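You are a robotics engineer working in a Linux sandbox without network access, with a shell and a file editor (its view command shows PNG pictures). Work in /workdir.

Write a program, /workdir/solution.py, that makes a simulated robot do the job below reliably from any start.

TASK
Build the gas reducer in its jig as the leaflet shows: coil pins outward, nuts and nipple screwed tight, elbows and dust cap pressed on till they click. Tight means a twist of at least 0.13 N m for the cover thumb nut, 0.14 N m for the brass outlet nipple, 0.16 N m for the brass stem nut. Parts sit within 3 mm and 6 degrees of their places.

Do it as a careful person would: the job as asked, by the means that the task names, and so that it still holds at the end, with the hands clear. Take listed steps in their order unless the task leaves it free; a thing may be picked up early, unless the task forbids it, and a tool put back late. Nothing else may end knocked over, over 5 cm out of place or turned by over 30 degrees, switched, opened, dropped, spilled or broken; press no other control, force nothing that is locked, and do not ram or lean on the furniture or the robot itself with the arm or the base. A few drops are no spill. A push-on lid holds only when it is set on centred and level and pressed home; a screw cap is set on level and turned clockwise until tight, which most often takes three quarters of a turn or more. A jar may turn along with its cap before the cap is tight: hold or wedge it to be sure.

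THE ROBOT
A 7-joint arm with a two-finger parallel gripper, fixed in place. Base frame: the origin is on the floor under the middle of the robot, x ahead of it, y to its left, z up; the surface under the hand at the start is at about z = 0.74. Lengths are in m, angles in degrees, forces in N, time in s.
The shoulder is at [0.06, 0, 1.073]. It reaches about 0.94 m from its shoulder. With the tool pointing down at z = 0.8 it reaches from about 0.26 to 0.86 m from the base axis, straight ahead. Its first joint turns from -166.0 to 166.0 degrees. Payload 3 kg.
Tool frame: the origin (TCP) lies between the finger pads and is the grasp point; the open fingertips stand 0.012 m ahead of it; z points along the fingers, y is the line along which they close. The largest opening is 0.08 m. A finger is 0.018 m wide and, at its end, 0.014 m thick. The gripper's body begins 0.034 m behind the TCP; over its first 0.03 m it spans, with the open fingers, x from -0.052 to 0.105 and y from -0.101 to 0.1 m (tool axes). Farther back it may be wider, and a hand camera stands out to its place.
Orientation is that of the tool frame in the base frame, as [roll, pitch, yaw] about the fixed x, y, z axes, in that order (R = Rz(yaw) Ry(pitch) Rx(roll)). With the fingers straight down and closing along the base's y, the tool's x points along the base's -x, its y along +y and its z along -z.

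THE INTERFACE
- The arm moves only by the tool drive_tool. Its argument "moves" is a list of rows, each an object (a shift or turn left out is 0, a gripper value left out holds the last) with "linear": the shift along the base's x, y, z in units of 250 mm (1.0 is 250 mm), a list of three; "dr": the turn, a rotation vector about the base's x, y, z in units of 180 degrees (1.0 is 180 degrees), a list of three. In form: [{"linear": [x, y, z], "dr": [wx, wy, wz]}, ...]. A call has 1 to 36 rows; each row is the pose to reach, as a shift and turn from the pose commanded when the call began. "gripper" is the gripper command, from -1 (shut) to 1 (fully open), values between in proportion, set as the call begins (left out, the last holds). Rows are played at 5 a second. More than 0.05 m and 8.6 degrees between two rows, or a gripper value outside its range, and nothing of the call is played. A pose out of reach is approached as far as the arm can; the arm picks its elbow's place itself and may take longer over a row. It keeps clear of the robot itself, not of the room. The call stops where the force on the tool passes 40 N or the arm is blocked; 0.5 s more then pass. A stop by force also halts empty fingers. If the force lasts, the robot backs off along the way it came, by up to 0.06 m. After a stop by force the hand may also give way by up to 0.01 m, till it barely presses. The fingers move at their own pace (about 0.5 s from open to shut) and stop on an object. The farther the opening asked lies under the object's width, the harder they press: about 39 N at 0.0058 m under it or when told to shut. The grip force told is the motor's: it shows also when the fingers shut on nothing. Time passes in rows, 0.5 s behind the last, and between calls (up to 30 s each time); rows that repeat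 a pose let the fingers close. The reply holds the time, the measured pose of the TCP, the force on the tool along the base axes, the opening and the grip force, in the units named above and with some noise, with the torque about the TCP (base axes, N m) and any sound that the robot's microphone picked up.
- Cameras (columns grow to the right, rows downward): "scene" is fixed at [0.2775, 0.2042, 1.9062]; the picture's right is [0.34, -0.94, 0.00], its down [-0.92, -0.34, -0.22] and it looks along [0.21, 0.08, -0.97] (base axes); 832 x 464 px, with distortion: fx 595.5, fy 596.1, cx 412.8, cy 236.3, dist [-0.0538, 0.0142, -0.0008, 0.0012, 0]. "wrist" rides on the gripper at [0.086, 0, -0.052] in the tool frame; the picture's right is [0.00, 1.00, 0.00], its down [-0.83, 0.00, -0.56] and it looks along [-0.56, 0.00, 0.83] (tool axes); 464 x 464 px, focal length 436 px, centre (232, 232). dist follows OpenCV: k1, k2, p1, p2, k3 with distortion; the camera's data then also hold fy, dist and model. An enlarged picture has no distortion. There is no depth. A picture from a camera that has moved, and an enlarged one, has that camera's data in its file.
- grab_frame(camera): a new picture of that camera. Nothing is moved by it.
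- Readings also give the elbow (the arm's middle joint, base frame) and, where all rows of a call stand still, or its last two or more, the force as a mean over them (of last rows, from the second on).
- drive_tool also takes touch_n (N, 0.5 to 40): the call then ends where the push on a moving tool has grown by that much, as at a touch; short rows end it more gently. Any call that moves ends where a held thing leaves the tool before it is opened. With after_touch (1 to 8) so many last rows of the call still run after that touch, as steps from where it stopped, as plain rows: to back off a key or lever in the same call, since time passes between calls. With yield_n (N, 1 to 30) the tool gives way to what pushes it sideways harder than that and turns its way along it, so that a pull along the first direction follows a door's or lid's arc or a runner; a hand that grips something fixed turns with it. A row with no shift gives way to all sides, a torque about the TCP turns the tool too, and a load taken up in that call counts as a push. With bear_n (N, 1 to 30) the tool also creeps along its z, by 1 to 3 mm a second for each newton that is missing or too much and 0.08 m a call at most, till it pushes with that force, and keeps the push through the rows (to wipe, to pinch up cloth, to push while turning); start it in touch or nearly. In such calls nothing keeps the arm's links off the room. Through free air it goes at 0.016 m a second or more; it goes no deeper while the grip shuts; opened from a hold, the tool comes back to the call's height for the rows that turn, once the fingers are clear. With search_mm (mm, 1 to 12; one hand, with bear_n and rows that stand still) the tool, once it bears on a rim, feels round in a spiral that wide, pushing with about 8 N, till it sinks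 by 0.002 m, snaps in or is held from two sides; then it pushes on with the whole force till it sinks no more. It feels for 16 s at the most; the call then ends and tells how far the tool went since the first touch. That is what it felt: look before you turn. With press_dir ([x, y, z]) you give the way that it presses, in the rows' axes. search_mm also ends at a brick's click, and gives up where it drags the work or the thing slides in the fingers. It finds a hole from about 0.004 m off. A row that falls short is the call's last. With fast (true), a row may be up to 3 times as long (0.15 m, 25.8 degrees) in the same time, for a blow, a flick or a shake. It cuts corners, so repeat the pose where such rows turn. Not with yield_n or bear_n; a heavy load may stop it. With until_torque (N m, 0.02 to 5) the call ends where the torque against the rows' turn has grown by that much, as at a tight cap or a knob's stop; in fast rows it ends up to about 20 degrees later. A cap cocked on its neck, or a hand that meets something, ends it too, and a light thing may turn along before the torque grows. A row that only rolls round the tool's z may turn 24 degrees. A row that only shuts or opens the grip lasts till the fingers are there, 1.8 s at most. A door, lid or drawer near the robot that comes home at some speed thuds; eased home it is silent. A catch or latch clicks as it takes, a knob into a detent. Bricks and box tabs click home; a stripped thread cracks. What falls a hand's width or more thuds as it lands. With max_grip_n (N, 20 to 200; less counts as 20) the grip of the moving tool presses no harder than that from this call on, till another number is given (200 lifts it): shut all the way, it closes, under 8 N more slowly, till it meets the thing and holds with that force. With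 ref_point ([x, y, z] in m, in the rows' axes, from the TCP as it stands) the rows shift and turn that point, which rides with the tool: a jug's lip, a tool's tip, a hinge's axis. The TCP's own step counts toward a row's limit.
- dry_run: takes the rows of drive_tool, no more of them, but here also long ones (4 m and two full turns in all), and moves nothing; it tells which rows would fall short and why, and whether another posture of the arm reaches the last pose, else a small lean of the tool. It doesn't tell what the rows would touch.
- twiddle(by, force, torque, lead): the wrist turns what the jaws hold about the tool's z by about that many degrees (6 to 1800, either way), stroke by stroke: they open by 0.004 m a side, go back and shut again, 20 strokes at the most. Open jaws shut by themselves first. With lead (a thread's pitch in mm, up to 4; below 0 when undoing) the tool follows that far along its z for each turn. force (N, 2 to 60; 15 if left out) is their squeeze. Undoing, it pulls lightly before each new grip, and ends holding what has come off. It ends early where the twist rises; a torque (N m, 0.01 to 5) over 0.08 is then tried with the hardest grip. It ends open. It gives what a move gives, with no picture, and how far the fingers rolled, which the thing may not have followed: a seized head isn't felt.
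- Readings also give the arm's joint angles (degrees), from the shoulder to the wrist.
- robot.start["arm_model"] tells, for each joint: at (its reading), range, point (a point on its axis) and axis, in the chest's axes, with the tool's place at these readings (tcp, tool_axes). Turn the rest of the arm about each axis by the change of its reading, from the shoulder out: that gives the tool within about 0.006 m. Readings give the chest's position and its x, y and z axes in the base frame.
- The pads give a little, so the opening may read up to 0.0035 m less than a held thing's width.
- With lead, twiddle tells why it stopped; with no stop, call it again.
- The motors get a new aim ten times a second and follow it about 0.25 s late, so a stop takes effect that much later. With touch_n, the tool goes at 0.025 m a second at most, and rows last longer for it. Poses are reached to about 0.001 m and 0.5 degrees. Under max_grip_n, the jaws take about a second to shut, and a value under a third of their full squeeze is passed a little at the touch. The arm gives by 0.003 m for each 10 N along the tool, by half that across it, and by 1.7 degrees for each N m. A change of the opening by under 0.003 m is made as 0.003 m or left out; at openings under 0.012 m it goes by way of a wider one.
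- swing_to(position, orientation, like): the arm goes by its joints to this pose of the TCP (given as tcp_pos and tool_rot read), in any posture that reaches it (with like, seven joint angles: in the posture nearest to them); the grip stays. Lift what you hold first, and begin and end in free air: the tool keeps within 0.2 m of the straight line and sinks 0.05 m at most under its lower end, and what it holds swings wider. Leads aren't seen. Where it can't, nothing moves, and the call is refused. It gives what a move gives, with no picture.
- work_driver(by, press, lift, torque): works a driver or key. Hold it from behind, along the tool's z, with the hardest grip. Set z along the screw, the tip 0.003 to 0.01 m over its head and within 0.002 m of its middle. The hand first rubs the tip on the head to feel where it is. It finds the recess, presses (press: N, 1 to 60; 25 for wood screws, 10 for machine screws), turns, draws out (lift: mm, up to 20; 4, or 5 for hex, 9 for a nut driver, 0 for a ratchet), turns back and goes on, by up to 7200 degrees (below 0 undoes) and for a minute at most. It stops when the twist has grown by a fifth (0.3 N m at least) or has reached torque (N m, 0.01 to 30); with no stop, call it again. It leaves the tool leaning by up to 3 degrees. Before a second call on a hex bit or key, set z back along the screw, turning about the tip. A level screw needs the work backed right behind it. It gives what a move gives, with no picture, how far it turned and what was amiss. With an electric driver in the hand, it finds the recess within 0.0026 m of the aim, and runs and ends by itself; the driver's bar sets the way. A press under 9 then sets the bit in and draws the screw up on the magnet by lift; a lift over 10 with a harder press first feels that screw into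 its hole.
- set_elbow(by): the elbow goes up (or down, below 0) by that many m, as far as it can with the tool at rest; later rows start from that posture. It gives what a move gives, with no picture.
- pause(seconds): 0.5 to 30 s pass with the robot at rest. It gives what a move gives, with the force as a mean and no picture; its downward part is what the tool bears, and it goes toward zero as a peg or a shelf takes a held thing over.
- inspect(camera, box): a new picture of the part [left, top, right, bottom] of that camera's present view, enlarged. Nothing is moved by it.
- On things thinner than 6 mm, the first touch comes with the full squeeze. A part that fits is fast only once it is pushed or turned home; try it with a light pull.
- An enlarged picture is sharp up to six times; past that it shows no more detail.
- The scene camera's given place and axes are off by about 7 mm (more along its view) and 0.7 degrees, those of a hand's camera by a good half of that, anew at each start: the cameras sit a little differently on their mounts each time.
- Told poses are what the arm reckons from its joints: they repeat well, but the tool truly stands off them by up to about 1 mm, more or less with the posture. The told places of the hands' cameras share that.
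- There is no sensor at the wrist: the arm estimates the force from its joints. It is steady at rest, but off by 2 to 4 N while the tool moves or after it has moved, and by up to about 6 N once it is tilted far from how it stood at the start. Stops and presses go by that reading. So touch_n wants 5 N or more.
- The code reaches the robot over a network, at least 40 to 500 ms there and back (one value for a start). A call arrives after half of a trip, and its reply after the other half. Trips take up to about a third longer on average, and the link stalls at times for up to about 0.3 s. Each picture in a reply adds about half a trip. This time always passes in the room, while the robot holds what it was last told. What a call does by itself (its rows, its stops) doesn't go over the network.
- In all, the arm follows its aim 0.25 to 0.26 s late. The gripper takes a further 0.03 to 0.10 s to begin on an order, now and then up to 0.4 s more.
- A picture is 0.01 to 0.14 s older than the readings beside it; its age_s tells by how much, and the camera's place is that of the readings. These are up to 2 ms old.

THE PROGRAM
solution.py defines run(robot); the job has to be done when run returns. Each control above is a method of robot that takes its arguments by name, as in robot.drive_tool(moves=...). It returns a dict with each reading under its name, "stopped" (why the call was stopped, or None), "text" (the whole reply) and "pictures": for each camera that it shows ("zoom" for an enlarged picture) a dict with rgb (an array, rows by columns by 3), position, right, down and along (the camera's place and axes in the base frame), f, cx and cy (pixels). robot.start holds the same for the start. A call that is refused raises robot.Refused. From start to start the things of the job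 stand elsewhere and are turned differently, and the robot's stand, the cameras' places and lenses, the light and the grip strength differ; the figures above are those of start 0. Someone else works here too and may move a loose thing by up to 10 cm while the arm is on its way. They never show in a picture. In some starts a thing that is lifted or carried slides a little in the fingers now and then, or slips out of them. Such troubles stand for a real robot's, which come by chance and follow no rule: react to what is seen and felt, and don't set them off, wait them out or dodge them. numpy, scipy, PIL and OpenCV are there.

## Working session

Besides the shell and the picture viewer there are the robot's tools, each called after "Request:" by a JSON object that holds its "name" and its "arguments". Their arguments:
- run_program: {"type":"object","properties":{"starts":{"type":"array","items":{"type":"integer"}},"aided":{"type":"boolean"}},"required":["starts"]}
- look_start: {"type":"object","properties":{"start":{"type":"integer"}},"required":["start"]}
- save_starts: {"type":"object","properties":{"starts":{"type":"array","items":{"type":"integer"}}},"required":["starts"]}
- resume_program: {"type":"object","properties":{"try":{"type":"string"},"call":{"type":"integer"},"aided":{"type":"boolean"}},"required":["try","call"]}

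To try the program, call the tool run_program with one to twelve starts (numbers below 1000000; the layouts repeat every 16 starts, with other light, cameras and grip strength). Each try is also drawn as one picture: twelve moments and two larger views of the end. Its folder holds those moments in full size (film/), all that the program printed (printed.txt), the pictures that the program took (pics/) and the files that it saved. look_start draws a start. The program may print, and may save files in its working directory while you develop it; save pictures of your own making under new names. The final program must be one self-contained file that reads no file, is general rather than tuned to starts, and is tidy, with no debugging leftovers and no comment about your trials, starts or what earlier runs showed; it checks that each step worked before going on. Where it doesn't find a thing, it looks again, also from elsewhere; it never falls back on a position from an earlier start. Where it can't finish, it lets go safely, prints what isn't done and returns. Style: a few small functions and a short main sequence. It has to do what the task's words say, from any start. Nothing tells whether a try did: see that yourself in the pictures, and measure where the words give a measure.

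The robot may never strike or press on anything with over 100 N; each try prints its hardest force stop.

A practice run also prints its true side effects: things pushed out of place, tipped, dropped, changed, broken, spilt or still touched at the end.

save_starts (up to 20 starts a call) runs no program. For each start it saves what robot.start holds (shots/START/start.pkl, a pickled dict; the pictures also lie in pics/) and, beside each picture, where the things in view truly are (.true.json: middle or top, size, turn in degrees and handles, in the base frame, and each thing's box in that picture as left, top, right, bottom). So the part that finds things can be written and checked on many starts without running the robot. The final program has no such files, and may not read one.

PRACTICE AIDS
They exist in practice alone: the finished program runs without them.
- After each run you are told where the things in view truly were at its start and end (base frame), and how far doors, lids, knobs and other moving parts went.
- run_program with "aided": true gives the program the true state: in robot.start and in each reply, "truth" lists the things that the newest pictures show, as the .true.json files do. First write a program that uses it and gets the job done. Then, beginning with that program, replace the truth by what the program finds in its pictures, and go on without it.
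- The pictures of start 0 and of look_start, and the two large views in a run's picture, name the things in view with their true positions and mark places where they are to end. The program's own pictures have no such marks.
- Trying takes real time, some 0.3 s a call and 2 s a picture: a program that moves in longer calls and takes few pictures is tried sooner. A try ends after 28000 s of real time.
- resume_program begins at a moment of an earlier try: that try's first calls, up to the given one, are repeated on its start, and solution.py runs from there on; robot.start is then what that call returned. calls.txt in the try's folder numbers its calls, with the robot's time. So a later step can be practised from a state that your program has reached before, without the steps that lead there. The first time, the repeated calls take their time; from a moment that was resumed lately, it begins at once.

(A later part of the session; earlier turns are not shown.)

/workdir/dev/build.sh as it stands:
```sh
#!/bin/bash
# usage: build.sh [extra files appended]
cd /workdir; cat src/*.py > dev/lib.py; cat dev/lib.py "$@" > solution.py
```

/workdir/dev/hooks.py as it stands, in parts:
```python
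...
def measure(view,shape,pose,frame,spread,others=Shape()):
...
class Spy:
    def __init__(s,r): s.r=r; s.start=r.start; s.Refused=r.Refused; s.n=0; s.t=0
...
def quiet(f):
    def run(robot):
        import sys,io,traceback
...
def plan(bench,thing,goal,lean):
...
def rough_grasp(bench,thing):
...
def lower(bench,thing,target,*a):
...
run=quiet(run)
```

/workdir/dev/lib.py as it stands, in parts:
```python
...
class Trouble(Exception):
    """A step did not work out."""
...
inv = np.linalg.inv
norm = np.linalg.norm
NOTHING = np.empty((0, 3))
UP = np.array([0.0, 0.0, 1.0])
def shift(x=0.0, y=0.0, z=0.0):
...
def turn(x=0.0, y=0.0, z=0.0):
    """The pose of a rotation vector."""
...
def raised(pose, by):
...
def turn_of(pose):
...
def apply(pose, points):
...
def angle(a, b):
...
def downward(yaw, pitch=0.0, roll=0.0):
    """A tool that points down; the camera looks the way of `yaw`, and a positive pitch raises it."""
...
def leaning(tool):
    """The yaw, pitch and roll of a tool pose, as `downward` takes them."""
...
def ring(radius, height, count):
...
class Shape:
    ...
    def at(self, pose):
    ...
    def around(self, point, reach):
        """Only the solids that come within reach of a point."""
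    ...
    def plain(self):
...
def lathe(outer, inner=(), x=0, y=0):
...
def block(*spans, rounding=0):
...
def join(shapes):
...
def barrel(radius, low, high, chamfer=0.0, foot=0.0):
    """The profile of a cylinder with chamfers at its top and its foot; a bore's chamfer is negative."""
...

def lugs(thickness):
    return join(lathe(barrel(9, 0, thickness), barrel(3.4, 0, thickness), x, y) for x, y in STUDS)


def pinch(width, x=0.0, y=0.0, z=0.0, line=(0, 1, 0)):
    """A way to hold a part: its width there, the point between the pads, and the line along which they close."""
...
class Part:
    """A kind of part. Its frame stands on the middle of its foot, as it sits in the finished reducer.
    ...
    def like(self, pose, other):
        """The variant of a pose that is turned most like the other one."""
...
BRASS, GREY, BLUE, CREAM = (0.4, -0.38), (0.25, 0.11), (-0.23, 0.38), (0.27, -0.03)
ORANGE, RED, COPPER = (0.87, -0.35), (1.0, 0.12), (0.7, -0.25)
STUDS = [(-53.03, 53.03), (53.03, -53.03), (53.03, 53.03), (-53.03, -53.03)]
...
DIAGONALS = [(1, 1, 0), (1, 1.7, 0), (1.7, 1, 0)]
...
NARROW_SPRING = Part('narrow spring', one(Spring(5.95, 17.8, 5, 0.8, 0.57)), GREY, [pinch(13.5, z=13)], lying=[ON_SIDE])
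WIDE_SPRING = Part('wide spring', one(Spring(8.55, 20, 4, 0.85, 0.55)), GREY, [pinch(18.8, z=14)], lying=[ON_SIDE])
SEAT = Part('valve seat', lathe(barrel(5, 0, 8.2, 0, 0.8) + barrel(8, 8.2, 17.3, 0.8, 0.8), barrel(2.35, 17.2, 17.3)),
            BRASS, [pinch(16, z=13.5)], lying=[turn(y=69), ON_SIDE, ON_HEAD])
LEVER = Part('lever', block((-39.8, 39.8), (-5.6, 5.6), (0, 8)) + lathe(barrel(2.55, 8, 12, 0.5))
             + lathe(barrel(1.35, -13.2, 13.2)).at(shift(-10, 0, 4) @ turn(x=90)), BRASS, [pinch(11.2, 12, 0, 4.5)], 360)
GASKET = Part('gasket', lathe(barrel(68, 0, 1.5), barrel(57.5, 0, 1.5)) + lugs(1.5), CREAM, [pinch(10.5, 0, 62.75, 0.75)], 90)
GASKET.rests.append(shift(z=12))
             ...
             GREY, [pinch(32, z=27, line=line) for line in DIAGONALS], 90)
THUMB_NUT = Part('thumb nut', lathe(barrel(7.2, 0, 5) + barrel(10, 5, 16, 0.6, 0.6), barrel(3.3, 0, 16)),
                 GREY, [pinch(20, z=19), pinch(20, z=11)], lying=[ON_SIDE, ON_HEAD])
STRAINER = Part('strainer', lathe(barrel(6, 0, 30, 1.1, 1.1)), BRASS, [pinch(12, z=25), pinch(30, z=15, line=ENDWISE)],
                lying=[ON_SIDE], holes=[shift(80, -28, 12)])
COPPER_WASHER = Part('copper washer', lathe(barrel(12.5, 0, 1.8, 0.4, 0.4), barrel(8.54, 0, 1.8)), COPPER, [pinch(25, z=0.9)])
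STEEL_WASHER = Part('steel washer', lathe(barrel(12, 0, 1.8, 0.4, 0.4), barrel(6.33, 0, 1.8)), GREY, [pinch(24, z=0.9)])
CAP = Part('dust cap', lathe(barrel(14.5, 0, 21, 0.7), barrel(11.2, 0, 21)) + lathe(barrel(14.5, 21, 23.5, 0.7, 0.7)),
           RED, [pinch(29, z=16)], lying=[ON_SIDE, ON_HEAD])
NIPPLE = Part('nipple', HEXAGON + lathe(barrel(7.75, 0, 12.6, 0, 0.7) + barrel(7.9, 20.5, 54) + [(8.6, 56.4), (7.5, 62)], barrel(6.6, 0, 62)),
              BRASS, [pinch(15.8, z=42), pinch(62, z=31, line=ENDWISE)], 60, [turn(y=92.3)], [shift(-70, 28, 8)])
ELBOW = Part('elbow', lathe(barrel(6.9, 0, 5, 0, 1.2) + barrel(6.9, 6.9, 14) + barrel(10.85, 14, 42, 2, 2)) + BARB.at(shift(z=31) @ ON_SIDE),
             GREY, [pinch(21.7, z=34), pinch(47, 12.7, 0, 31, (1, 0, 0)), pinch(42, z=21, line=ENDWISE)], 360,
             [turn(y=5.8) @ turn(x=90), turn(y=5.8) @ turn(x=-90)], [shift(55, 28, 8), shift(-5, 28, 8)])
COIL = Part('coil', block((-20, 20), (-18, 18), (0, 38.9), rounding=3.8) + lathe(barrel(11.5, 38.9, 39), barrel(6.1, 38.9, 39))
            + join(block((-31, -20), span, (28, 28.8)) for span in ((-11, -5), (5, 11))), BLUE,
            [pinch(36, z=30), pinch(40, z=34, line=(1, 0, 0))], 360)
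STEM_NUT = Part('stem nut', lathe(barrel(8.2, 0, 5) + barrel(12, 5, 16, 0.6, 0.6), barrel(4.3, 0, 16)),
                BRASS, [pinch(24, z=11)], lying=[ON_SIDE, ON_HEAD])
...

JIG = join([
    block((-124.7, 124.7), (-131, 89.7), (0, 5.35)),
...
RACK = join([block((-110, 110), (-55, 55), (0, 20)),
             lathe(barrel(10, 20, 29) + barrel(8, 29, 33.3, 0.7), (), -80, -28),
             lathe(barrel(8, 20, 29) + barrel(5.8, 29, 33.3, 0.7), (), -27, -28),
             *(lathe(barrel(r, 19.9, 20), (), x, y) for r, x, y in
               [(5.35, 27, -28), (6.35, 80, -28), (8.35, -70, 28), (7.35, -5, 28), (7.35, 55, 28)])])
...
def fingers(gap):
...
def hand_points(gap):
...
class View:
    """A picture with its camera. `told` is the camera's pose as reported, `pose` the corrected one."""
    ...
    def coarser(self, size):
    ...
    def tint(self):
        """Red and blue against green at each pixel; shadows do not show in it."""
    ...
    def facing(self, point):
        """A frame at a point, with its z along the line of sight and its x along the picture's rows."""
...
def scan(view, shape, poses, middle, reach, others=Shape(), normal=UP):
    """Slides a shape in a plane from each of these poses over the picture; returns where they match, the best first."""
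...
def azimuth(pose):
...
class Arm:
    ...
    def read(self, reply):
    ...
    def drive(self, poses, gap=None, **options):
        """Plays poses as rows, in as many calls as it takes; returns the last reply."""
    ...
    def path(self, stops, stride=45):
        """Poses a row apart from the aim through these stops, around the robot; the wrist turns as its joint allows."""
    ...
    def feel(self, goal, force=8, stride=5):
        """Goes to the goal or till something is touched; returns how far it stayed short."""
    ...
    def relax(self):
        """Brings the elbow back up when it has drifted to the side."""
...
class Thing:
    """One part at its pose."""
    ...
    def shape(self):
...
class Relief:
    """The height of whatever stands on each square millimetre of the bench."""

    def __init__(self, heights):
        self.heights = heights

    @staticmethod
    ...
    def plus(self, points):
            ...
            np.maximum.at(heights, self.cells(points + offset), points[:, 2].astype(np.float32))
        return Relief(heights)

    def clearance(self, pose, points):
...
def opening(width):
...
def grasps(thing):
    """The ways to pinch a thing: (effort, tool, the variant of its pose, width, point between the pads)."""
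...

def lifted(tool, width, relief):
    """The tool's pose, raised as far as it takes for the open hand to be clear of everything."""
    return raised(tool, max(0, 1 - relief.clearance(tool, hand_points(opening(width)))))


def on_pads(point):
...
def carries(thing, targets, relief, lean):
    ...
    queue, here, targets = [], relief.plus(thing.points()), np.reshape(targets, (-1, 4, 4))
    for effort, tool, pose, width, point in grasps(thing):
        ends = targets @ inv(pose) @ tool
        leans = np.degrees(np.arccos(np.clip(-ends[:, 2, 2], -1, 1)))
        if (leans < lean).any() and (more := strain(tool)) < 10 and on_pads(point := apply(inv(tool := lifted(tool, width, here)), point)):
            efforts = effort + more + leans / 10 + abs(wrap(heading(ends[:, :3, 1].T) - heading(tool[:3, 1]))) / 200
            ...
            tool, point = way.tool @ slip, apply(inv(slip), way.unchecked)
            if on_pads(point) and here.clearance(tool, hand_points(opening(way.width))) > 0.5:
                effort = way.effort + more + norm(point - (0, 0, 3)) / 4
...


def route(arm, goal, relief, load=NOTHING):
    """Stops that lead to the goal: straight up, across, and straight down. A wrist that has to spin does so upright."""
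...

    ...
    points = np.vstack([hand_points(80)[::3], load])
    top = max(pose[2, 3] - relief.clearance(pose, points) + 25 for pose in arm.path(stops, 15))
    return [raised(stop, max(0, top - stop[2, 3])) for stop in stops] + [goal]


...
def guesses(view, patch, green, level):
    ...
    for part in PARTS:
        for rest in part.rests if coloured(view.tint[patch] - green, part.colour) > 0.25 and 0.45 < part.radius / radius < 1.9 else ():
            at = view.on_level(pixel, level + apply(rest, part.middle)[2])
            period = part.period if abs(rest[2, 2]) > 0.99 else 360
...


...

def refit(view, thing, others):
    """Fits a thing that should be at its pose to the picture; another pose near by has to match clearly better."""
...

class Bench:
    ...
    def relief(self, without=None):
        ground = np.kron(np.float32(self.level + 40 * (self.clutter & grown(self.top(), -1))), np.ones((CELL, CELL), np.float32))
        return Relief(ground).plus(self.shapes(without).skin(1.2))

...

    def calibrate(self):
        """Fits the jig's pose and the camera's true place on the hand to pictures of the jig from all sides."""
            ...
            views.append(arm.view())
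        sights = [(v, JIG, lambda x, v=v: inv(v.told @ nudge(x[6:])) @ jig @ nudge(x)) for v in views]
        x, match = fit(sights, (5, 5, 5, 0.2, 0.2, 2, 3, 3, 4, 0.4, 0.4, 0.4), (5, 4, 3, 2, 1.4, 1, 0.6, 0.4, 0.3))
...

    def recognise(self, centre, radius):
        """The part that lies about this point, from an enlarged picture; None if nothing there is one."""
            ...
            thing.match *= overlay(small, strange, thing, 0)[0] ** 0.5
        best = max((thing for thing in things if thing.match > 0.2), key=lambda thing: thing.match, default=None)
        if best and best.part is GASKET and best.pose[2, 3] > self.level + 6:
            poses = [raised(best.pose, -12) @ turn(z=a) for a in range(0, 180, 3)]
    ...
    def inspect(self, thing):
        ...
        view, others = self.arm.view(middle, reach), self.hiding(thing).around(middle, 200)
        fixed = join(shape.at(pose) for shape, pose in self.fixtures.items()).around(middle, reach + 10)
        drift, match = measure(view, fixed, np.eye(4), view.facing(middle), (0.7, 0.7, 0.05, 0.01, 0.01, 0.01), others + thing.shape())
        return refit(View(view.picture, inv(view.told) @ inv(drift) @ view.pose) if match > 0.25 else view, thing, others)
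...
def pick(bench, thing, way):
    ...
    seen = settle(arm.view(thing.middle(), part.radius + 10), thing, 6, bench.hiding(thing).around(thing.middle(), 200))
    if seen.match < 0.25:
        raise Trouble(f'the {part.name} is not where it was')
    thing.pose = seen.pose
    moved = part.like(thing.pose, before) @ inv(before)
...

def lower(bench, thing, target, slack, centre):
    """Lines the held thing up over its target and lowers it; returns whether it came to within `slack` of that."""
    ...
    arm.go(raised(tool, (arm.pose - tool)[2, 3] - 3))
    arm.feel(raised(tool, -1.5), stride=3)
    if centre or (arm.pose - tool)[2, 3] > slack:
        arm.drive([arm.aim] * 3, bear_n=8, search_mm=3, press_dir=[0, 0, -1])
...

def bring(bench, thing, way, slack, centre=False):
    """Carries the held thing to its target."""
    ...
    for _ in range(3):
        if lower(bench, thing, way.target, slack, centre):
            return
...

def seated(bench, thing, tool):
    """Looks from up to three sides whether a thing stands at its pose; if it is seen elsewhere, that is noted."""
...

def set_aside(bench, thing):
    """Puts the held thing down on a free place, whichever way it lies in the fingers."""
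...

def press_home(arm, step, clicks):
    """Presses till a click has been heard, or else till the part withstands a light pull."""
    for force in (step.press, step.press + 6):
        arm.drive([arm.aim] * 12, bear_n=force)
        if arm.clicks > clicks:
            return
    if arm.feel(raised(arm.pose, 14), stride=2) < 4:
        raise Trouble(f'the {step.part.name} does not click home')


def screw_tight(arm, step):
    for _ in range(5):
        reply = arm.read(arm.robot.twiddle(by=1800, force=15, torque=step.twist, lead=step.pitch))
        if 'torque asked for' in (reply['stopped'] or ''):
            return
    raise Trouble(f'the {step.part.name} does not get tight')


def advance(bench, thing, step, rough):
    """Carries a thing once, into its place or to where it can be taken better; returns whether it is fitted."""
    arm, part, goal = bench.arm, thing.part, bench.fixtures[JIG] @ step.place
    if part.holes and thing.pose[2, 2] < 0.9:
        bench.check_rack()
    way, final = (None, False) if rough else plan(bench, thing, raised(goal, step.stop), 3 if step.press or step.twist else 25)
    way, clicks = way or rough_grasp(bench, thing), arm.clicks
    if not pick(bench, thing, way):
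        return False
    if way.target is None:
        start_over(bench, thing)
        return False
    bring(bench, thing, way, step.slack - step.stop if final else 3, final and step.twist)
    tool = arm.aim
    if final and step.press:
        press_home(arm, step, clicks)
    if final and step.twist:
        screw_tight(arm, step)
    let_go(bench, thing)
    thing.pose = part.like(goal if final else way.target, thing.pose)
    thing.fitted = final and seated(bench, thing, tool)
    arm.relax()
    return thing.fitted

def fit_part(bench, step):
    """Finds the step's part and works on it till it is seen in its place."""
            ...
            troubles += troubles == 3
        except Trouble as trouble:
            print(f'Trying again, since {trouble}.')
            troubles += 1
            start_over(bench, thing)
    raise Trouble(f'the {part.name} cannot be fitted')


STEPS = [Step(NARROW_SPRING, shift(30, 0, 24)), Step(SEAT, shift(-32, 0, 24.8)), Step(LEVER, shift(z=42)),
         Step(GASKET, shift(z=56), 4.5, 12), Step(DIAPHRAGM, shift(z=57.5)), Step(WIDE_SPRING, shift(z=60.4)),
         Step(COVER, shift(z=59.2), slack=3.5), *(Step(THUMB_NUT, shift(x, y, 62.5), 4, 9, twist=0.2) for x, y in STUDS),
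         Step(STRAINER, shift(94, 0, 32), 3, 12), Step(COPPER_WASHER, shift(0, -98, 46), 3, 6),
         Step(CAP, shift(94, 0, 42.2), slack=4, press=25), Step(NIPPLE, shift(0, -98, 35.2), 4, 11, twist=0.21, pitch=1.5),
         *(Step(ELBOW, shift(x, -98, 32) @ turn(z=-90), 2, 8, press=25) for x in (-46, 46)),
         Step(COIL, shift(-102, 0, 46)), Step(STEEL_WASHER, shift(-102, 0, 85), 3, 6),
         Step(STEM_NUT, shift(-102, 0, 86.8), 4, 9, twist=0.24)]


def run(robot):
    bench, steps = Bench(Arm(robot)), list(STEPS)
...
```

View /tmp/s.png

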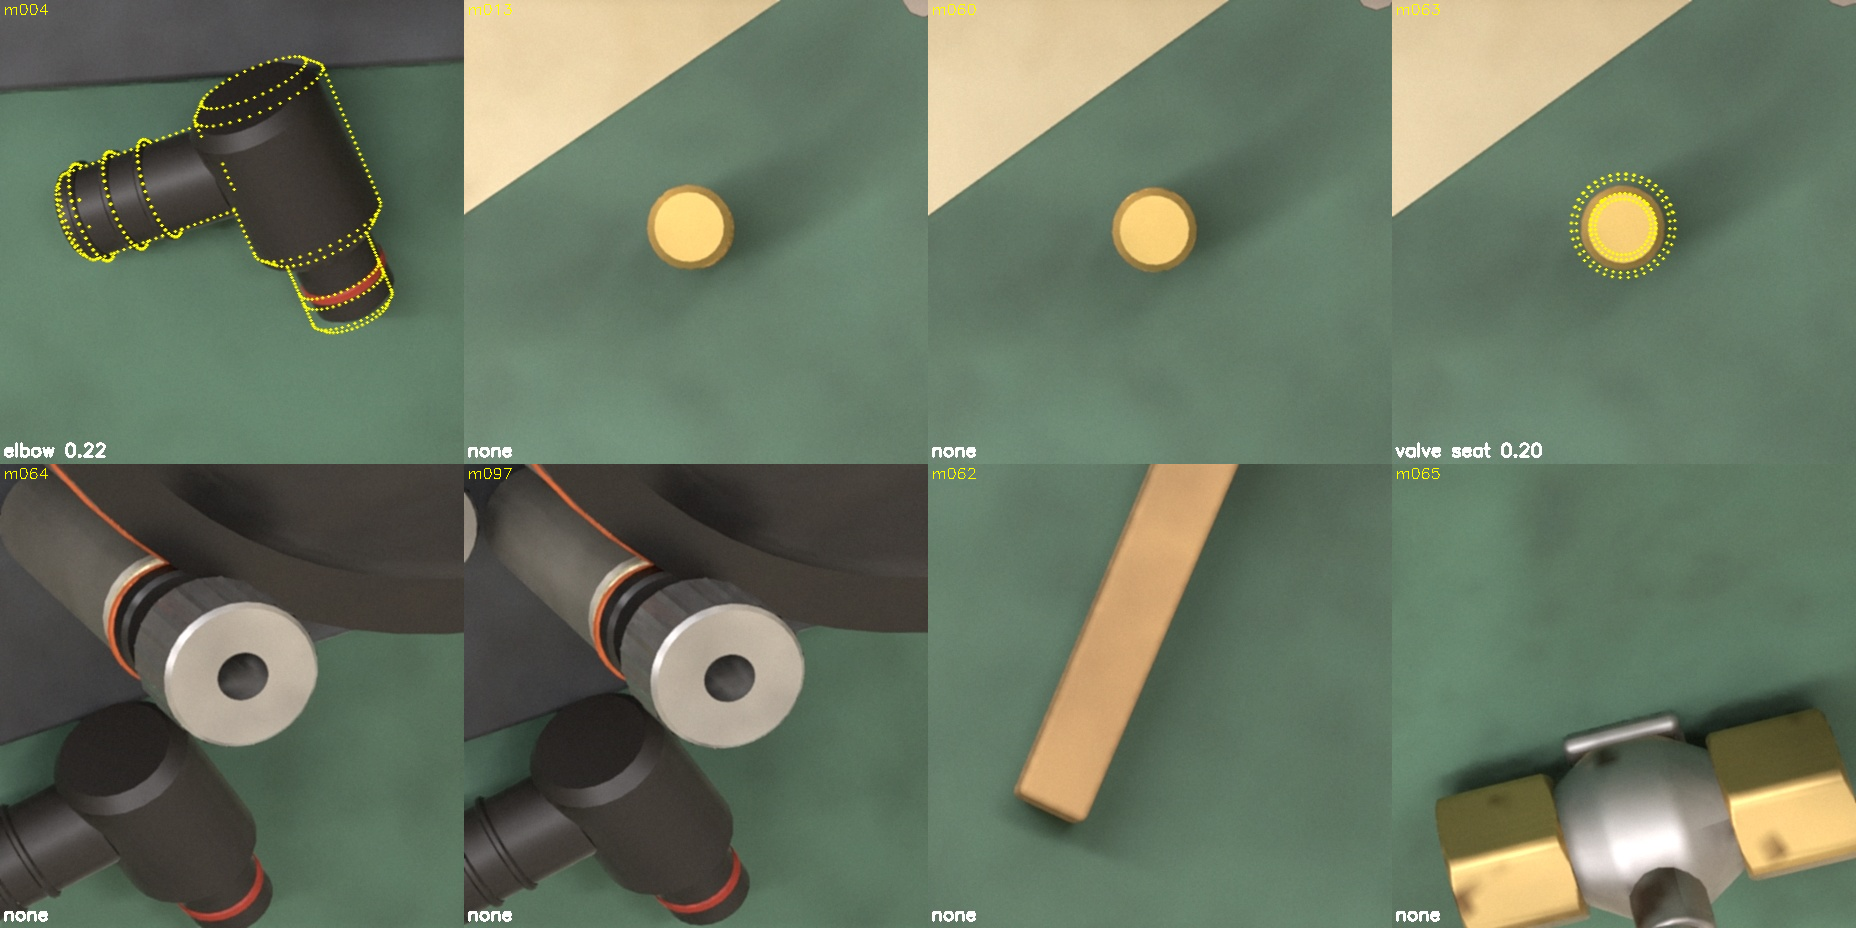

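```bash
cd /workdir; cat dev/sub.py; cat dev/plan.py; cp -r src /tmp/src_017; cat > /tmp/e.py <<'E'
import sys; sys.path.insert(0,'dev')
from sub import *
# ---- parts
sub('c',"""def lugs(thickness):
    return join(lathe(barrel(9, 0, thickness), barrel(3.4, 0, thickness), x, y) for x, y in STUDS)""",
"""def lugs(radius, thickness):
    return join(lathe(barrel(radius, 0, thickness), barrel(3.7, 0, thickness), x, y) for x, y in STUDS)""")
between('c',"GASKET = Part(","THUMB_NUT = Part(","""GASKET = Part('gasket', lathe(barrel(68, 0, 1.5), barrel(57, 0, 1.5)) + lugs(9, 1.5), CREAM, [pinch(11, 0, 62.5, 5)], 90)
GASKET.rests.append(shift(z=12))
DIAPHRAGM = Part('diaphragm', lathe(barrel(68, 0, 1.5) + barrel(35.8, 1.5, 2.7) + barrel(6.5, 2.7, 15.3, 1)) + lugs(9, 1.5),
                 ORANGE, [pinch(13, z=10, line=line) for line in DIAGONALS], 90)
COVER = Part('cover', lathe(barrel(68, 0, 4) + [(60, 4)]) + lathe([(60, 4), (42, 12), (16, 15.6)]).plain()
             + lathe(barrel(16, 15.6, 27.8, 1.2) + barrel(11.1, 27.8, 28.2)) + lugs(8.7, 4),
             GREY, [pinch(32, z=27, line=line) for line in DIAGONALS], 90)
""")
between('c',"JIG = join([","PEGS = ","""CASTING = join([
    lathe(barrel(68, 6, 56, 0.6), barrel(57.9, 24, 56)), lathe(barrel(58, 6, 24)).plain(),
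    lathe(barrel(4.4, 24, 34, 1.2), x=30), lathe(barrel(10, 24, 33, 0.6), barrel(5.2, 24, 33, -0.8), x=-32),
    lathe(barrel(17, 6, 42.1, 0.6) + barrel(10.93, 42.1, 54, 0.55), barrel(6.3, 42, 54, -1), x=94),
    lathe(barrel(16.6, 31, 47.5, 0.3), barrel(8.3, 31, 46, -0.8) + barrel(13, 46, 47.5), y=-98),
    lathe(barrel(5.8, 46, 83.2, 1.9) + barrel(4, 83.2, 94.8, 1), x=-102),
    *(lathe(barrel(13.95, 31, 46, 0.57), barrel(7.3, 31, 46, -1), x, -98) for x in (-46, 46)),
    *(lathe(barrel(8.85, 10, 56, 0.5) + barrel(3, 56, 70.4, 1), (), x, y) for x, y in STUDS),
    *(block(x, y, z) for y in ((-11.8, -6.8), (6.8, 11.8)) for x, z in
      [((-15.9, -4.1), (24, 43.9)), ((-15.9, -13.3), (43.9, 52.85)), ((-6.7, -4.1), (43.9, 52.85))]),
    (block((-61, 61), (-113, -63), (6, 31)) + block((-124, -60), (-22, 22), (6, 46)) + block((60, 80), (-12, 12), (6, 31))).plain()])
BOLT = lathe(barrel(6.4, 6, 6.75)) + lathe(barrel(4.8, 6, 11)).plain()
NEST = block((-75, 75), (-112, -88), (6, 17)) + block((-30, 30), (-127, -116), (6, 17)) + block((-116, -91), (-35, 35), (6, 17))
JIG = join([block((-124.7, 124.7), (-131, 89.7), (0, 5.35)), CASTING, NEST.plain(),
            *(BOLT.at(shift(x, y)) for x in (-110, 110) for y in (-117, 75))])

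""")
# ---- bench
sub('f','''def lifted(tool, width, relief):
    """The tool's pose, raised as far as it takes for the open hand to be clear of everything."""
    return raised(tool, max(0, 1 - relief.clearance(tool, hand_points(opening(width)))))
''','''def lifted(tool, width, relief, margin=1):
    """The tool's pose, raised as far as it takes for the open hand to be clear of everything."""
    return raised(tool, max(0, margin - relief.clearance(tool, hand_points(opening(width)))))
''')
sub('f',"""    for effort, tool, pose, width, point in grasps(thing):
        ends""","""    margin = 1 if thing.part.height > 3 else -1
    for effort, tool, pose, width, point in grasps(thing):
        ends""")
sub('f',"on_pads(point := apply(inv(tool := lifted(tool, width, here)), point)):","on_pads(point := apply(inv(tool := lifted(tool, width, here, margin)), point)):")
sub('f',"hand_points(opening(way.width))) > 0.5:","hand_points(opening(way.width))) > margin - 0.5:")
sub('f',"def route(arm, goal, relief, load=NOTHING):","def route(arm, goal, relief, load=NOTHING):")
sub('f',"""    top = max(pose[2, 3] - relief.clearance(pose, points) + 25 for pose in arm.path(stops, 15))
""","""    top = max(pose[2, 3] - min(relief.clearance(pose, points) - 25, apply(pose, points)[:, 2].min() - relief.level - 45)
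              for pose in arm.path(stops, 15))
""")
sub('f',"""    def __init__(self, heights):
        self.heights = heights
""","""    def __init__(self, level, heights):
        self.level, self.heights = level, heights
""")
sub('f',"return Relief(heights)","return Relief(self.level, heights)")
sub('g',"return Relief(ground).plus","return Relief(self.level, ground).plus")
# ---- seeing
sub('g',"""        for rest in part.rests if coloured(view.tint[patch] - green, part.colour) > 0.25 and 0.45 < part.radius / radius < 1.9 else ():
""","""        for rest in part.rests if coloured(view.tint[patch] - green, part.colour) > 0.25 and part.radius > 0.45 * radius else ():
            if norm(apply(rest, part.points)[:, :2], axis=1).max() > 1.8 * radius:
                continue
""")
sub('g','''def refit(view, thing, others):''','''def propped(view, thing, others):
    """A thing that matches poorly as it is may lean on something; returns the better of the two fits."""
    part, centre, points = thing.part, shift(*thing.middle()), thing.points()
    tips = [centre @ turn(*way) @ inv(centre) for way in ring(13, 0, 8)]
    poses = [raised(tip, points[:, 2].min() - apply(tip, points)[:, 2].min()) @ thing.pose for tip in tips]
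    fits = [measure(view, part.shape, pose, shift(*apply(pose, part.middle)), (1, 1, 0.7, 5, 5, 5), others)
            for pose in scan(view.coarser(160), part.shape, poses, part.middle, 6, others)[:3]]
    return Thing(part, *max(fits + [(thing.pose, thing.match)], key=lambda pair: pair[1] + 0.1 * (pair[0] is thing.pose)))


def refit(view, thing, others):''')
sub('g',"""        best = max((thing for thing in things if thing.match > 0.2), key=lambda thing: thing.match, default=None)
        if best and""","""        best = max((thing for thing in things if thing.match > 0.1), key=lambda thing: thing.match, default=None)
        if best and best.match < 0.35 and (best := propped(view, best, others)).match < 0.22:
            return None
        if best and""")
between('g',"    def calibrate(self):","        sights = [",'''    def view_jig(self, yaw, pitch):
        """A picture of the whole jig."""
        tool, middle = downward(yaw, pitch), apply(self.fixtures[JIG], (0, -20, 40))
        self.travel(shift(*middle - apply(tool @ self.arm.mount, (0, -25, 270))) @ tool, gap=80)
        return self.arm.view()

    def calibrate(self):
        """Fits the jig's pose and the camera's true place on the hand to pictures of the jig from all sides."""
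        arm, jig = self.arm, self.fixtures[JIG]
        views = [self.view_jig(azimuth(jig) + yaw, pitch) for yaw, pitch in ((0, 30), (-75, 0), (45, 0), (165, 0))]
''')
sub('g','''    def recognise(self, centre, radius):''','''    def track(self):
        """Measures the casting anew, as it has some play in the jig."""
        jig, fitted = self.fixtures[JIG], [thing for thing in self.things if thing.fitted]
        view = self.view_jig(azimuth(jig) + 30, 25)
        others = join(thing.shape() for thing in fitted) + fingers(80).at(self.arm.pose)
        pose, match = measure(view, CASTING, jig, jig, (1.6, 1.6, 0.02, 0.01, 0.01, 1), others)
        if match > 0.2:
            self.fixtures[JIG] = pose
            for thing in fitted:
                thing.pose = pose @ inv(jig) @ thing.pose

    def recognise(self, centre, radius):''')
sub('g',"""        fixed = join(shape.at(pose) for shape, pose in self.fixtures.items()).around(middle, reach + 10)
        drift, match = measure(view, fixed, np.eye(4), view.facing(middle), (0.7, 0.7, 0.05,""","""        fixed = (CASTING.at(self.fixtures[JIG]) + RACK.at(self.fixtures[RACK])).around(middle, reach + 10)
        drift, match = measure(view, fixed, np.eye(4), view.facing(middle), (1, 1, 0.05,""")
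# ---- work
sub('h',"""    if seen.match < 0.25:
        raise Trouble(f'the {part.name} is not where it was')
""","""    if seen.match < 0.25:
        raise Trouble(f'the {part.name} is not where it was')
""")
sub('h',"def lower(bench, thing, target, slack, centre):","def lower(bench, thing, target, slack):")
sub('h',"""    arm.feel(raised(tool, -1.5), stride=3)
    if centre or (arm.pose - tool)[2, 3] > slack:""","""    arm.feel(raised(tool, -0.5), stride=2.5)
    if (arm.pose - tool)[2, 3] > slack:""")
sub('h',"def bring(bench, thing, way, slack, centre=False):","def bring(bench, thing, way, slack):")
sub('h',"lower(bench, thing, way.target, slack, centre)","lower(bench, thing, way.target, slack)")
between('h',"def seated(","def set_aside(",'''def seated(bench, thing, step, tool):
    """Looks from up to three sides whether a thing stands at its pose; if it is seen elsewhere, that is noted."""
    part, centre = thing.part, shift(*thing.middle())
    sides = sorted((centre @ downward(leaning(tool)[0] + a) for a in (60, -60, 120, -120, 180)), key=strain)
    for side in [tool] + sides[:2]:
        hover(bench, side, part)
        seen = bench.inspect(thing)
        off = inv(thing.pose) @ part.like(seen.pose, thing.pose)
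        turned = angle(off[:3, 2], UP) if step.twist else norm(turn_of(off))
        if seen.match > 0.25 and norm(apply(off, part.middle) - part.middle) < 2.7 and turned < 5:
            return True
    if seen.match < 0.3:
        raise Trouble(f'the {part.name} did not stay where it was put')
    thing.pose = seen.pose
    return False


''')
between('h',"def press_home(","def fit_part(",'''def press_home(arm, step, clicks):
    """Presses the held part down till a click has been heard."""
    for force in (step.press, 30, 30):
        arm.drive([arm.aim] * 12, bear_n=force)
        if arm.clicks > clicks:
            return
    raise Trouble(f'the {step.part.name} does not click home')


def screw_tight(arm, step):
    for _ in range(5):
        reply = arm.read(arm.robot.twiddle(by=1800, force=15, torque=step.twist, lead=step.pitch))
        if 'torque asked for' in (reply['stopped'] or ''):
            return
    raise Trouble(f'the {step.part.name} does not get tight')


def install(bench, thing, step, way):
    """Puts the held thing into its place, makes it fast and looks whether it sits there; returns whether it does."""
    arm, clicks, fast = bench.arm, bench.arm.clicks, step.press or step.twist
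    bring(bench, thing, way, step.slack - step.stop)
    tool = arm.aim
    if step.press:
        press_home(arm, step, clicks)
    if step.twist:
        screw_tight(arm, step)
    let_go(bench, thing)
    thing.pose, thing.fitted = thing.part.like(bench.fixtures[JIG] @ step.place, thing.pose), True
    arm.relax()
    bench.track()
    thing.fitted = bool(fast)
    if seated(bench, thing, step, tool):
        thing.fitted = True
    elif fast:
        raise Trouble(f'the {thing.part.name} is fast, but does not sit as it should')
    return thing.fitted


def advance(bench, thing, step, rough):
    """Carries a thing once, into its place or to where it can be taken better; returns whether it is fitted."""
    part, goal = thing.part, raised(bench.fixtures[JIG] @ step.place, step.stop)
    if part.holes and thing.pose[2, 2] < 0.9:
        bench.check_rack()
    way, final = (None, False) if rough else plan(bench, thing, goal, 3 if step.press or step.twist else 25)
    if not pick(bench, thing, way := way or rough_grasp(bench, thing)):
        return False
    if final:
        return install(bench, thing, step, way)
    if way.target is None:
        start_over(bench, thing)
    else:
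        bring(bench, thing, way, 3)
        let_go(bench, thing)
        thing.pose = part.like(way.target, thing.pose)
        bench.arm.relax()
    return False


''')
sub('h',"""        except Trouble as trouble:
            print(f'Trying again, since {trouble}.')
""","""        except Trouble as trouble:
            if thing.fitted:
                raise
            print(f'Trying again, since {trouble}.')
""")
between('h',"STEPS = [","def run(","""STEPS = [Step(NARROW_SPRING, shift(30, 0, 24)), Step(SEAT, shift(-32, 0, 24.8)), Step(LEVER, shift(z=42)),
         Step(GASKET, shift(z=56), 5.7, 10), Step(DIAPHRAGM, shift(z=57.5)), Step(WIDE_SPRING, shift(z=60.2)),
         Step(COVER, shift(z=59), slack=3.5), *(Step(THUMB_NUT, shift(x, y, 63), 4, 7.3, twist=0.2) for x, y in STUDS),
         Step(STRAINER, shift(94, 0, 32), 3, 12), Step(COPPER_WASHER, shift(0, -98, 46), 2, 6),
         Step(CAP, shift(94, 0, 42.2), slack=4, press=25), Step(NIPPLE, shift(0, -98, 35.2), 4, 11, twist=0.21, pitch=1.5),
         *(Step(ELBOW, shift(x, -98, 32) @ turn(z=-90), 2, 8, press=25) for x in (-46, 46)),
         Step(COIL, shift(-102, 0, 46)), Step(STEEL_WASHER, shift(-102, 0, 85), 2, 6),
         Step(STEM_NUT, shift(-102, 0, 86.8), 4, 7.8, twist=0.24)]


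""")
E
python /tmp/e.py && bash dev/build.sh dev/hooks.py && python dev/rec.py runs/017_start7 2>&1 | head -20
```

```text
def sub(path,old,new):
    path='/workdir/src/'+[f for f in __import__('os').listdir('/workdir/src') if f.startswith(path)][0]
    s=open(path).read(); assert s.count(old)==1,(path,old,s.count(old)); open(path,'w').write(s.replace(old,new))
def between(path,a,b,new):
    path='/workdir/src/'+[f for f in __import__('os').listdir('/workdir/src') if f.startswith(path)][0]
    s=open(path).read(); i=s.index(a); j=s.index(b,i) if b else len(s); open(path,'w').write(s[:i]+new+s[j:])
# plan all steps offline on surveyed states: plan.py run_dir...
import sys,pickle,time; sys.path.insert(0,'/workdir/dev')
from tools import *
np.set_printoptions(precision=0,suppress=True,linewidth=200)
V='-v' in sys.argv
for path in [a for a in sys.argv[1:] if a!='-v']:
    d=pickle.load(open(path+'/survey.pkl','rb')); b=load_bench(d['state']); out=[]; T=time.time()
    b.things=[t for t in b.things if t.match>.25]
    for step in STEPS:
        part,goal=step.part,b.fixtures[JIG]@step.place; txt=''
        for k in range(4):
            if not b.loose(part): txt+=' MISSING'; break
            thing=max(b.loose(part),key=lambda t:t.match); t0=time.time()
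            way,final=plan(b,thing,raised(goal,step.stop),3 if step.press or step.twist else 25)
            if not way:
                try: r=rough_grasp(b,thing); txt+=f' rough{leaning(r.tool)[:2]} tw{wrap(twist(r.tool)):.0f} w{r.width:.0f} e{r.effort:.0f}'; thing.pose,thing.fitted=goal,True; break
                except Trouble: txt+=f' FAIL r={norm((thing.middle()-SHOULDER)[:2]):.0f} tilt {angle(thing.pose[:3,2],(0,0,1)):.0f}'; thing.pose,thing.fitted=goal,True; break
            there=way.target@inv(way.held)
            if V: print(part.name,final,'r',round(norm((thing.middle()-SHOULDER)[:2])),'twist',round(wrap(twist(way.tool))),round(wrap(twist(there))),'pitch',leaning(way.tool)[1:],leaning(there)[1:],'held',way.held[:3,3],'w',way.width,'strain %.1f %.1f'%(strain(way.tool),strain(there)),'e %.1f t %.1f'%(way.effort,time.time()-t0))
            thing.pose=way.target
            if final: thing.pose,thing.fitted=goal,True; txt+=' g%d'%leaning(there)[1] if abs(leaning(there)[1])>3 else ''; break
            txt+=' s%d/%d e%d'%(leaning(way.tool)[1],leaning(there)[1],way.effort)
        else: txt+=' LOOP'
        if txt: out.append(part.name+txt)
    print(path,round(time.time()-T),'s:','; '.join(out))
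0 42 3.9 lever 0 0.55 (0.56) | lever 0 0.55 (0.56) | lever 0 0.55 (0.56)
1 28 8.8 elbow 90 0.22 (0.24) | elbow 90 0.19 (0.23) | elbow 90 0.12 (0.15)
2 12 1.7 thumb nut 0 0.36 (0.39) | thumb nut 180 0.20 (0.22) | thumb nut 90 0.16 (0.18)
3 12 2.1 thumb nut 0 0.36 (0.38) | thumb nut 180 0.23 (0.24) | thumb nut 90 0.15 (0.17)
4 32 2.9 coil 0 0.72 (0.75) | coil 0 0.72 (0.75) | coil 0 0.34 (0.39)
5 34 4.1 nipple 92 0.52 (0.52) | nipple 92 0.51 (0.52) | strainer 90 0.27 (0.34)
6 22 0.6 dust cap 0 0.51 (0.52) | dust cap 180 0.31 (0.32) | dust cap 90 0.18 (0.20)
7 14 1.1 wide spring 0 0.36 (0.38) | thumb nut 180 0.21 (0.24) | thumb nut 90 0.20 (0.25)
8 12 1.8 thumb nut 0 0.48 (0.56) | thumb nut 180 0.24 (0.27) | thumb nut 90 0.11 (0.12)
9 12 1.4 valve seat 0 0.76 (0.77) | valve seat 180 0.31 (0.32) | valve seat 69 0.20 (0.28)
10 9 1.5 strainer 0 0.54 (0.57) | valve seat 180 0.18 (0.22) | valve seat 90 0.15 (0.20)
11 13 1.3 thumb nut 0 0.50 (0.59) | thumb nut 180 0.21 (0.25) | thumb nut 90 0.13 (0.16)
12 10 1.5 narrow spring 0 0.42 (0.44) | narrow spring 90 0.16 (0.20) | narrow spring 90 0.16 (0.20)
13 28 4.2 elbow 90 0.52 (0.55) | elbow 0 0.20 (0.25) | elbow 0 0.18 (0.21)
14 15 1.3 stem nut 0 0.54 (0.55) | stem nut 180 0.29 (0.30) | stem nut 90 0.15 (0.16)
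15 87 2.4 gasket 0 0.44 (0.50) | lever 0 0.18 (0.24) | gasket 0 0.15 (0.18)
16 82 0.7 cover 0 0.53 (0.55) | gasket 0 0.25 (0.30)
17 85 0.8 diaphragm 0 0.59 (0.60)
```

```bash
cd /workdir; cat > /tmp/e.py <<'E'
import sys; sys.path.insert(0,'dev')
from sub import *
between('g',"    def track(self):","    def recognise(",'''    def track(self, *riding):
        """Measures the casting anew, as it has some play in the jig; the fitted things and these go along with it."""
        jig = self.fixtures[JIG]
        view = self.view_jig(azimuth(jig) + 30, 25)
        others = join(thing.shape() for thing in self.things) + fingers(80).at(self.arm.pose)
        pose, match = measure(view, CASTING, jig, jig, (1.6, 1.6, 0.02, 0.01, 0.01, 1), others.around(jig[:3, 3], 300))
        if match > 0.2:
            self.fixtures[JIG] = pose
            for thing in self.things:
                if thing.fitted or thing in riding:
                    thing.pose = pose @ inv(jig) @ thing.pose

''')
sub('h',"""    thing.pose, thing.fitted = thing.part.like(bench.fixtures[JIG] @ step.place, thing.pose), True
    arm.relax()
    bench.track()
    thing.fitted = bool(fast)
""","""    thing.pose, thing.fitted = thing.part.like(bench.fixtures[JIG] @ step.place, thing.pose), fast
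    arm.relax()
    bench.track(thing)
""")
sub('h',"arm, clicks, fast = bench.arm, bench.arm.clicks, step.press or step.twist","arm, clicks, fast = bench.arm, bench.arm.clicks, bool(step.press or step.twist)")
sub('h',"""            start_over(bench, thing)
    raise""","""            start_over(bench, thing)
            bench.track()
    raise""")
E
python /tmp/e.py && bash dev/build.sh dev/hooks.py; sed -i 's/print(n,round(r\[.radius.\]),round(time.time()-t0,1),/print(n,round(r["radius"]),round(time.time()-t0,1),t and (t.part.name,round(angle(t.pose[:3,2],UP)),round(t.match,2)),/' dev/rec.py
cat > /tmp/a.py <<'E'
import sys; sys.path.insert(0,'dev')
from tools import *
import lib
def dia(t,gt,h,L,l): return lathe(barrel(68, 0, t) + barrel(35.8, t, gt) + barrel(6.5, gt, h, 1)) + join(lathe(barrel(L, 0, t), barrel(l, 0, t), x, y) for x, y in STUDS)
data=[]
for path in sorted(glob.glob('runs/01[5-7]*/survey.pkl')):
    d=pickle.load(open(path,'rb'))
    for r in d['recs']:
        if r['got'] and r['got'][0]=='diaphragm': data.append((View(r['pic'],d['state']['corr']),r['got'][1]))
for a in [(1.7,2.9,15,9,3.4),(1.7,2.9,15,9,3.7),(1.5,2.7,15.3,9,3.7),(1.5,2.9,15,9,3.7),(1.5,3,15.5,9,3.7),(1.5,3,16,9,3.7)]:
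    print(a,np.array([measure(v,dia(*a),p,p,(1,1,.02,.01,.01,4))[1] for v,p in data]))
E
python /tmp/a.py; python dev/rec.py runs/017_start7 2>&1 | sed -n 2p
```

```text
(1.7, 2.9, 15, 9, 3.4) [0.72 0.75 0.78 0.76 0.72 0.75 0.78 0.69]
(1.7, 2.9, 15, 9, 3.7) [0.63 0.68 0.69 0.68 0.62 0.68 0.69 0.61]
(1.5, 2.7, 15.3, 9, 3.7) [0.63 0.68 0.69 0.68 0.62 0.68 0.7  0.6 ]
(1.5, 2.9, 15, 9, 3.7) [0.63 0.67 0.69 0.68 0.62 0.67 0.69 0.59]
(1.5, 3, 15.5, 9, 3.7) [0.63 0.68 0.7  0.68 0.62 0.68 0.7  0.6 ]
(1.5, 3, 16, 9, 3.7) [0.63 0.68 0.7  0.68 0.62 0.68 0.7  0.6 ]
1 28 7.9 ('elbow', 76, 0.57) elbow 90 0.22 (0.24) | elbow 90 0.19 (0.23) | elbow 90 0.12 (0.15)
```

```bash
cd /workdir; cat > /tmp/a.py <<'E'
import sys; sys.path.insert(0,'dev')
from tools import *
def lg(L,l,t): return join(lathe(barrel(L, 0, t), barrel(l, 0, t), x, y) for x, y in STUDS)
def dia(L,l,t=1.5): return lathe(barrel(68, 0, t) + barrel(35.8, t, 2.7) + barrel(6.5, 2.7, 15.3, 1)) + lg(L,l,t)
def gas(L,l,r=57): return lathe(barrel(68, 0, 1.5), barrel(r, 0, 1.5)) + lg(L,l,1.5)
def cov(L,l,t=4): return lathe(barrel(68, 0, t) + [(60, t)]) + lathe([(60, t), (42, 12), (16, 15.6)]).plain()+ lathe(barrel(16, 15.6, 27.8, 1.2) + barrel(11.1, 27.8, 28.2)) + lg(L,l,t)
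for name,mk,extra in (('diaphragm',dia,[]),('gasket',gas,[(9,3.4,57.5),(9,3.4,56.7)]),('cover',cov,[(9,3.4,3.3),(8.7,3.4,3.3)])):
  data=[]
  for path in sorted(glob.glob('runs/01[5-7]*/survey.pkl')):
    d=pickle.load(open(path,'rb'))
    for r in d['recs']:
        if r['got'] and r['got'][0]==name: data.append((View(r['pic'],d['state']['corr']),r['got'][1]))
  for a in [(9,3.2),(9,3.4),(9,3.55),(9,3.7),(8.7,3.4),(8.7,3.6),(9.2,3.4)]+extra:
    print(name,a,np.array([measure(v,mk(*a),p,p,(1,1,.02,.01,.01,4))[1] for v,p in data]))
E
python /tmp/a.py
```

```text
diaphragm (9, 3.2) [0.74 0.74 0.77 0.74 0.73 0.74 0.76 0.72]
diaphragm (9, 3.4) [0.72 0.75 0.79 0.76 0.72 0.75 0.78 0.69]
diaphragm (9, 3.55) [0.68 0.73 0.75 0.73 0.67 0.72 0.75 0.64]
diaphragm (9, 3.7) [0.63 0.68 0.69 0.68 0.62 0.68 0.7  0.6 ]
diaphragm (8.7, 3.4) [0.67 0.71 0.73 0.7  0.65 0.7  0.73 0.63]
diaphragm (8.7, 3.6) [0.61 0.66 0.67 0.66 0.59 0.66 0.68 0.56]
diaphragm (9.2, 3.4) [0.71 0.74 0.77 0.74 0.71 0.74 0.76 0.69]
gasket (9, 3.2) [0.73 0.78 0.81 0.79 0.73 0.8  0.69]
gasket (9, 3.4) [0.67 0.78 0.8  0.78 0.66 0.8  0.61]
gasket (9, 3.55) [0.6  0.71 0.72 0.71 0.6  0.72 0.55]
gasket (9, 3.7) [0.55 0.63 0.64 0.64 0.55 0.64 0.5 ]
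gasket (8.7, 3.4) [0.58 0.69 0.72 0.7  0.58 0.71 0.52]
gasket (8.7, 3.6) [0.5  0.6  0.61 0.6  0.5  0.61 0.46]
gasket (9.2, 3.4) [0.66 0.75 0.77 0.76 0.65 0.76 0.61]
gasket (9, 3.4, 57.5) [0.57 0.63 0.64 0.64 0.56 0.63 0.53]
gasket (9, 3.4, 56.7) [0.73 0.83 0.84 0.84 0.73 0.85 0.7 ]
cover (9, 3.2) [0.55 0.58 0.6  0.62 0.57 0.59 0.61 0.55]
cover (9, 3.4) [0.59 0.62 0.65 0.66 0.61 0.63 0.65 0.58]
cover (9, 3.55) [0.6  0.62 0.66 0.66 0.62 0.63 0.67 0.58]
cover (9, 3.7) [0.58 0.59 0.64 0.63 0.6  0.61 0.65 0.56]
cover (8.7, 3.4) [0.57 0.6  0.62 0.65 0.6  0.62 0.6  0.57]
cover (8.7, 3.6) [0.58 0.6  0.64 0.65 0.61 0.61 0.62 0.57]
cover (9.2, 3.4) [0.56 0.58 0.61 0.63 0.57 0.59 0.62 0.54]
cover (9, 3.4, 3.3) [0.59 0.62 0.64 0.65 0.62 0.62 0.65 0.59]
cover (8.7, 3.4, 3.3) [0.54 0.57 0.58 0.6  0.57 0.57 0.57 0.54]
```

```bash
cd /workdir; cat > /tmp/e.py <<'E'
import sys; sys.path.insert(0,'dev')
from sub import *
sub('c',"""def lugs(radius, thickness):
    return join(lathe(barrel(radius, 0, thickness), barrel(3.7, 0, thickness), x, y) for x, y in STUDS)""",
"""def lugs(thickness):
    return join(lathe(barrel(9, 0, thickness), barrel(3.4, 0, thickness), x, y) for x, y in STUDS)""")
sub('c',"barrel(57, 0, 1.5)) + lugs(9, 1.5), CREAM, [pinch(11, 0, 62.5, 5)]","barrel(56.85, 0, 1.5)) + lugs(1.5), CREAM, [pinch(11.2, 0, 62.4, 5)]")
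sub('c',"15.3, 1)) + lugs(9, 1.5)","15.3, 1)) + lugs(1.5)")
sub('c',"lugs(8.7, 4)","lugs(4)")
E
python /tmp/e.py; cat > dev/exp18.py <<'E'
import os
def flat_test(bench, part):
    thing=bench.search(lambda: bench.loose(part))[0]
    step=next(s for s in STEPS if s.part is part)
    way,final=plan(bench,thing,raised(bench.fixtures[JIG]@step.place,step.stop),25)
    pick(bench,thing,way); start_over(bench,thing)
    fit_part(bench,step)
def run(robot):
    print(os.getcwd(), os.listdir('.'))
    bench=Bench(Arm(robot)); arm=bench.arm; bench.survey()
    jig=bench.fixtures[JIG]; print('jig',jig[:3,3],heading(jig[:3,0]))
    key=(round(robot.start['tcp_pos'][0],2),round(robot.start['tcp_pos'][1],2)); print(key)
    m=__import__('re').search(r'start(\d+)',os.getcwd()); n=int(m.group(1)) if m else -1
    if n==-1: n=int(abs(jig[1,3])+abs(jig[0,3]))%6*2
    print('mode',n)
    if n==4: flat_test(bench,COPPER_WASHER)
    if n==6: flat_test(bench,GASKET)
    if n==2:
        step=STEPS[7]; thing=bench.loose(THUMB_NUT)[0]
        way,final=plan(bench,thing,raised(jig@step.place,step.stop),3)
        pick(bench,thing,way); bring(bench,thing,way,step.slack-step.stop)
        t0,r0=time.time(),robot.t
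        for k in range(4):
            n=int((108-arm.joints[6])//23.5)
            arm.drive([arm.aim]*3+[arm.aim@shift(z=23.5*i/360)@turn(z=23.5*i) for i in range(1,n+1)],gap=0,until_torque=0.1)
            print('fwd',n,arm.joints,arm.pose[:3,3],robot.t)
            n=int((arm.joints[6]+195)//23.5)
            arm.drive([arm.aim]*2+[arm.aim@turn(z=-23.5*i) for i in range(1,n+1)],gap=29)
            print('back',n,arm.joints,arm.pose[:3,3],robot.t)
        print('own: real',time.time()-t0,'robot',robot.t-r0)
        t0,r0=time.time(),robot.t
        arm.read(robot.twiddle(by=450,force=15,torque=0.2,lead=1.0))
        print('twiddle: real',time.time()-t0,'robot',robot.t-r0)
        let_go(bench,thing); thing.pose=jig@step.place; bench.track(thing); print(seated(bench,thing,step,arm.aim))
run=quiet(run)
E
bash dev/build.sh dev/hooks.py dev/exp18.py; python -c "import ast;ast.parse(open('solution.py').read())"
```

```text
(no output)
```

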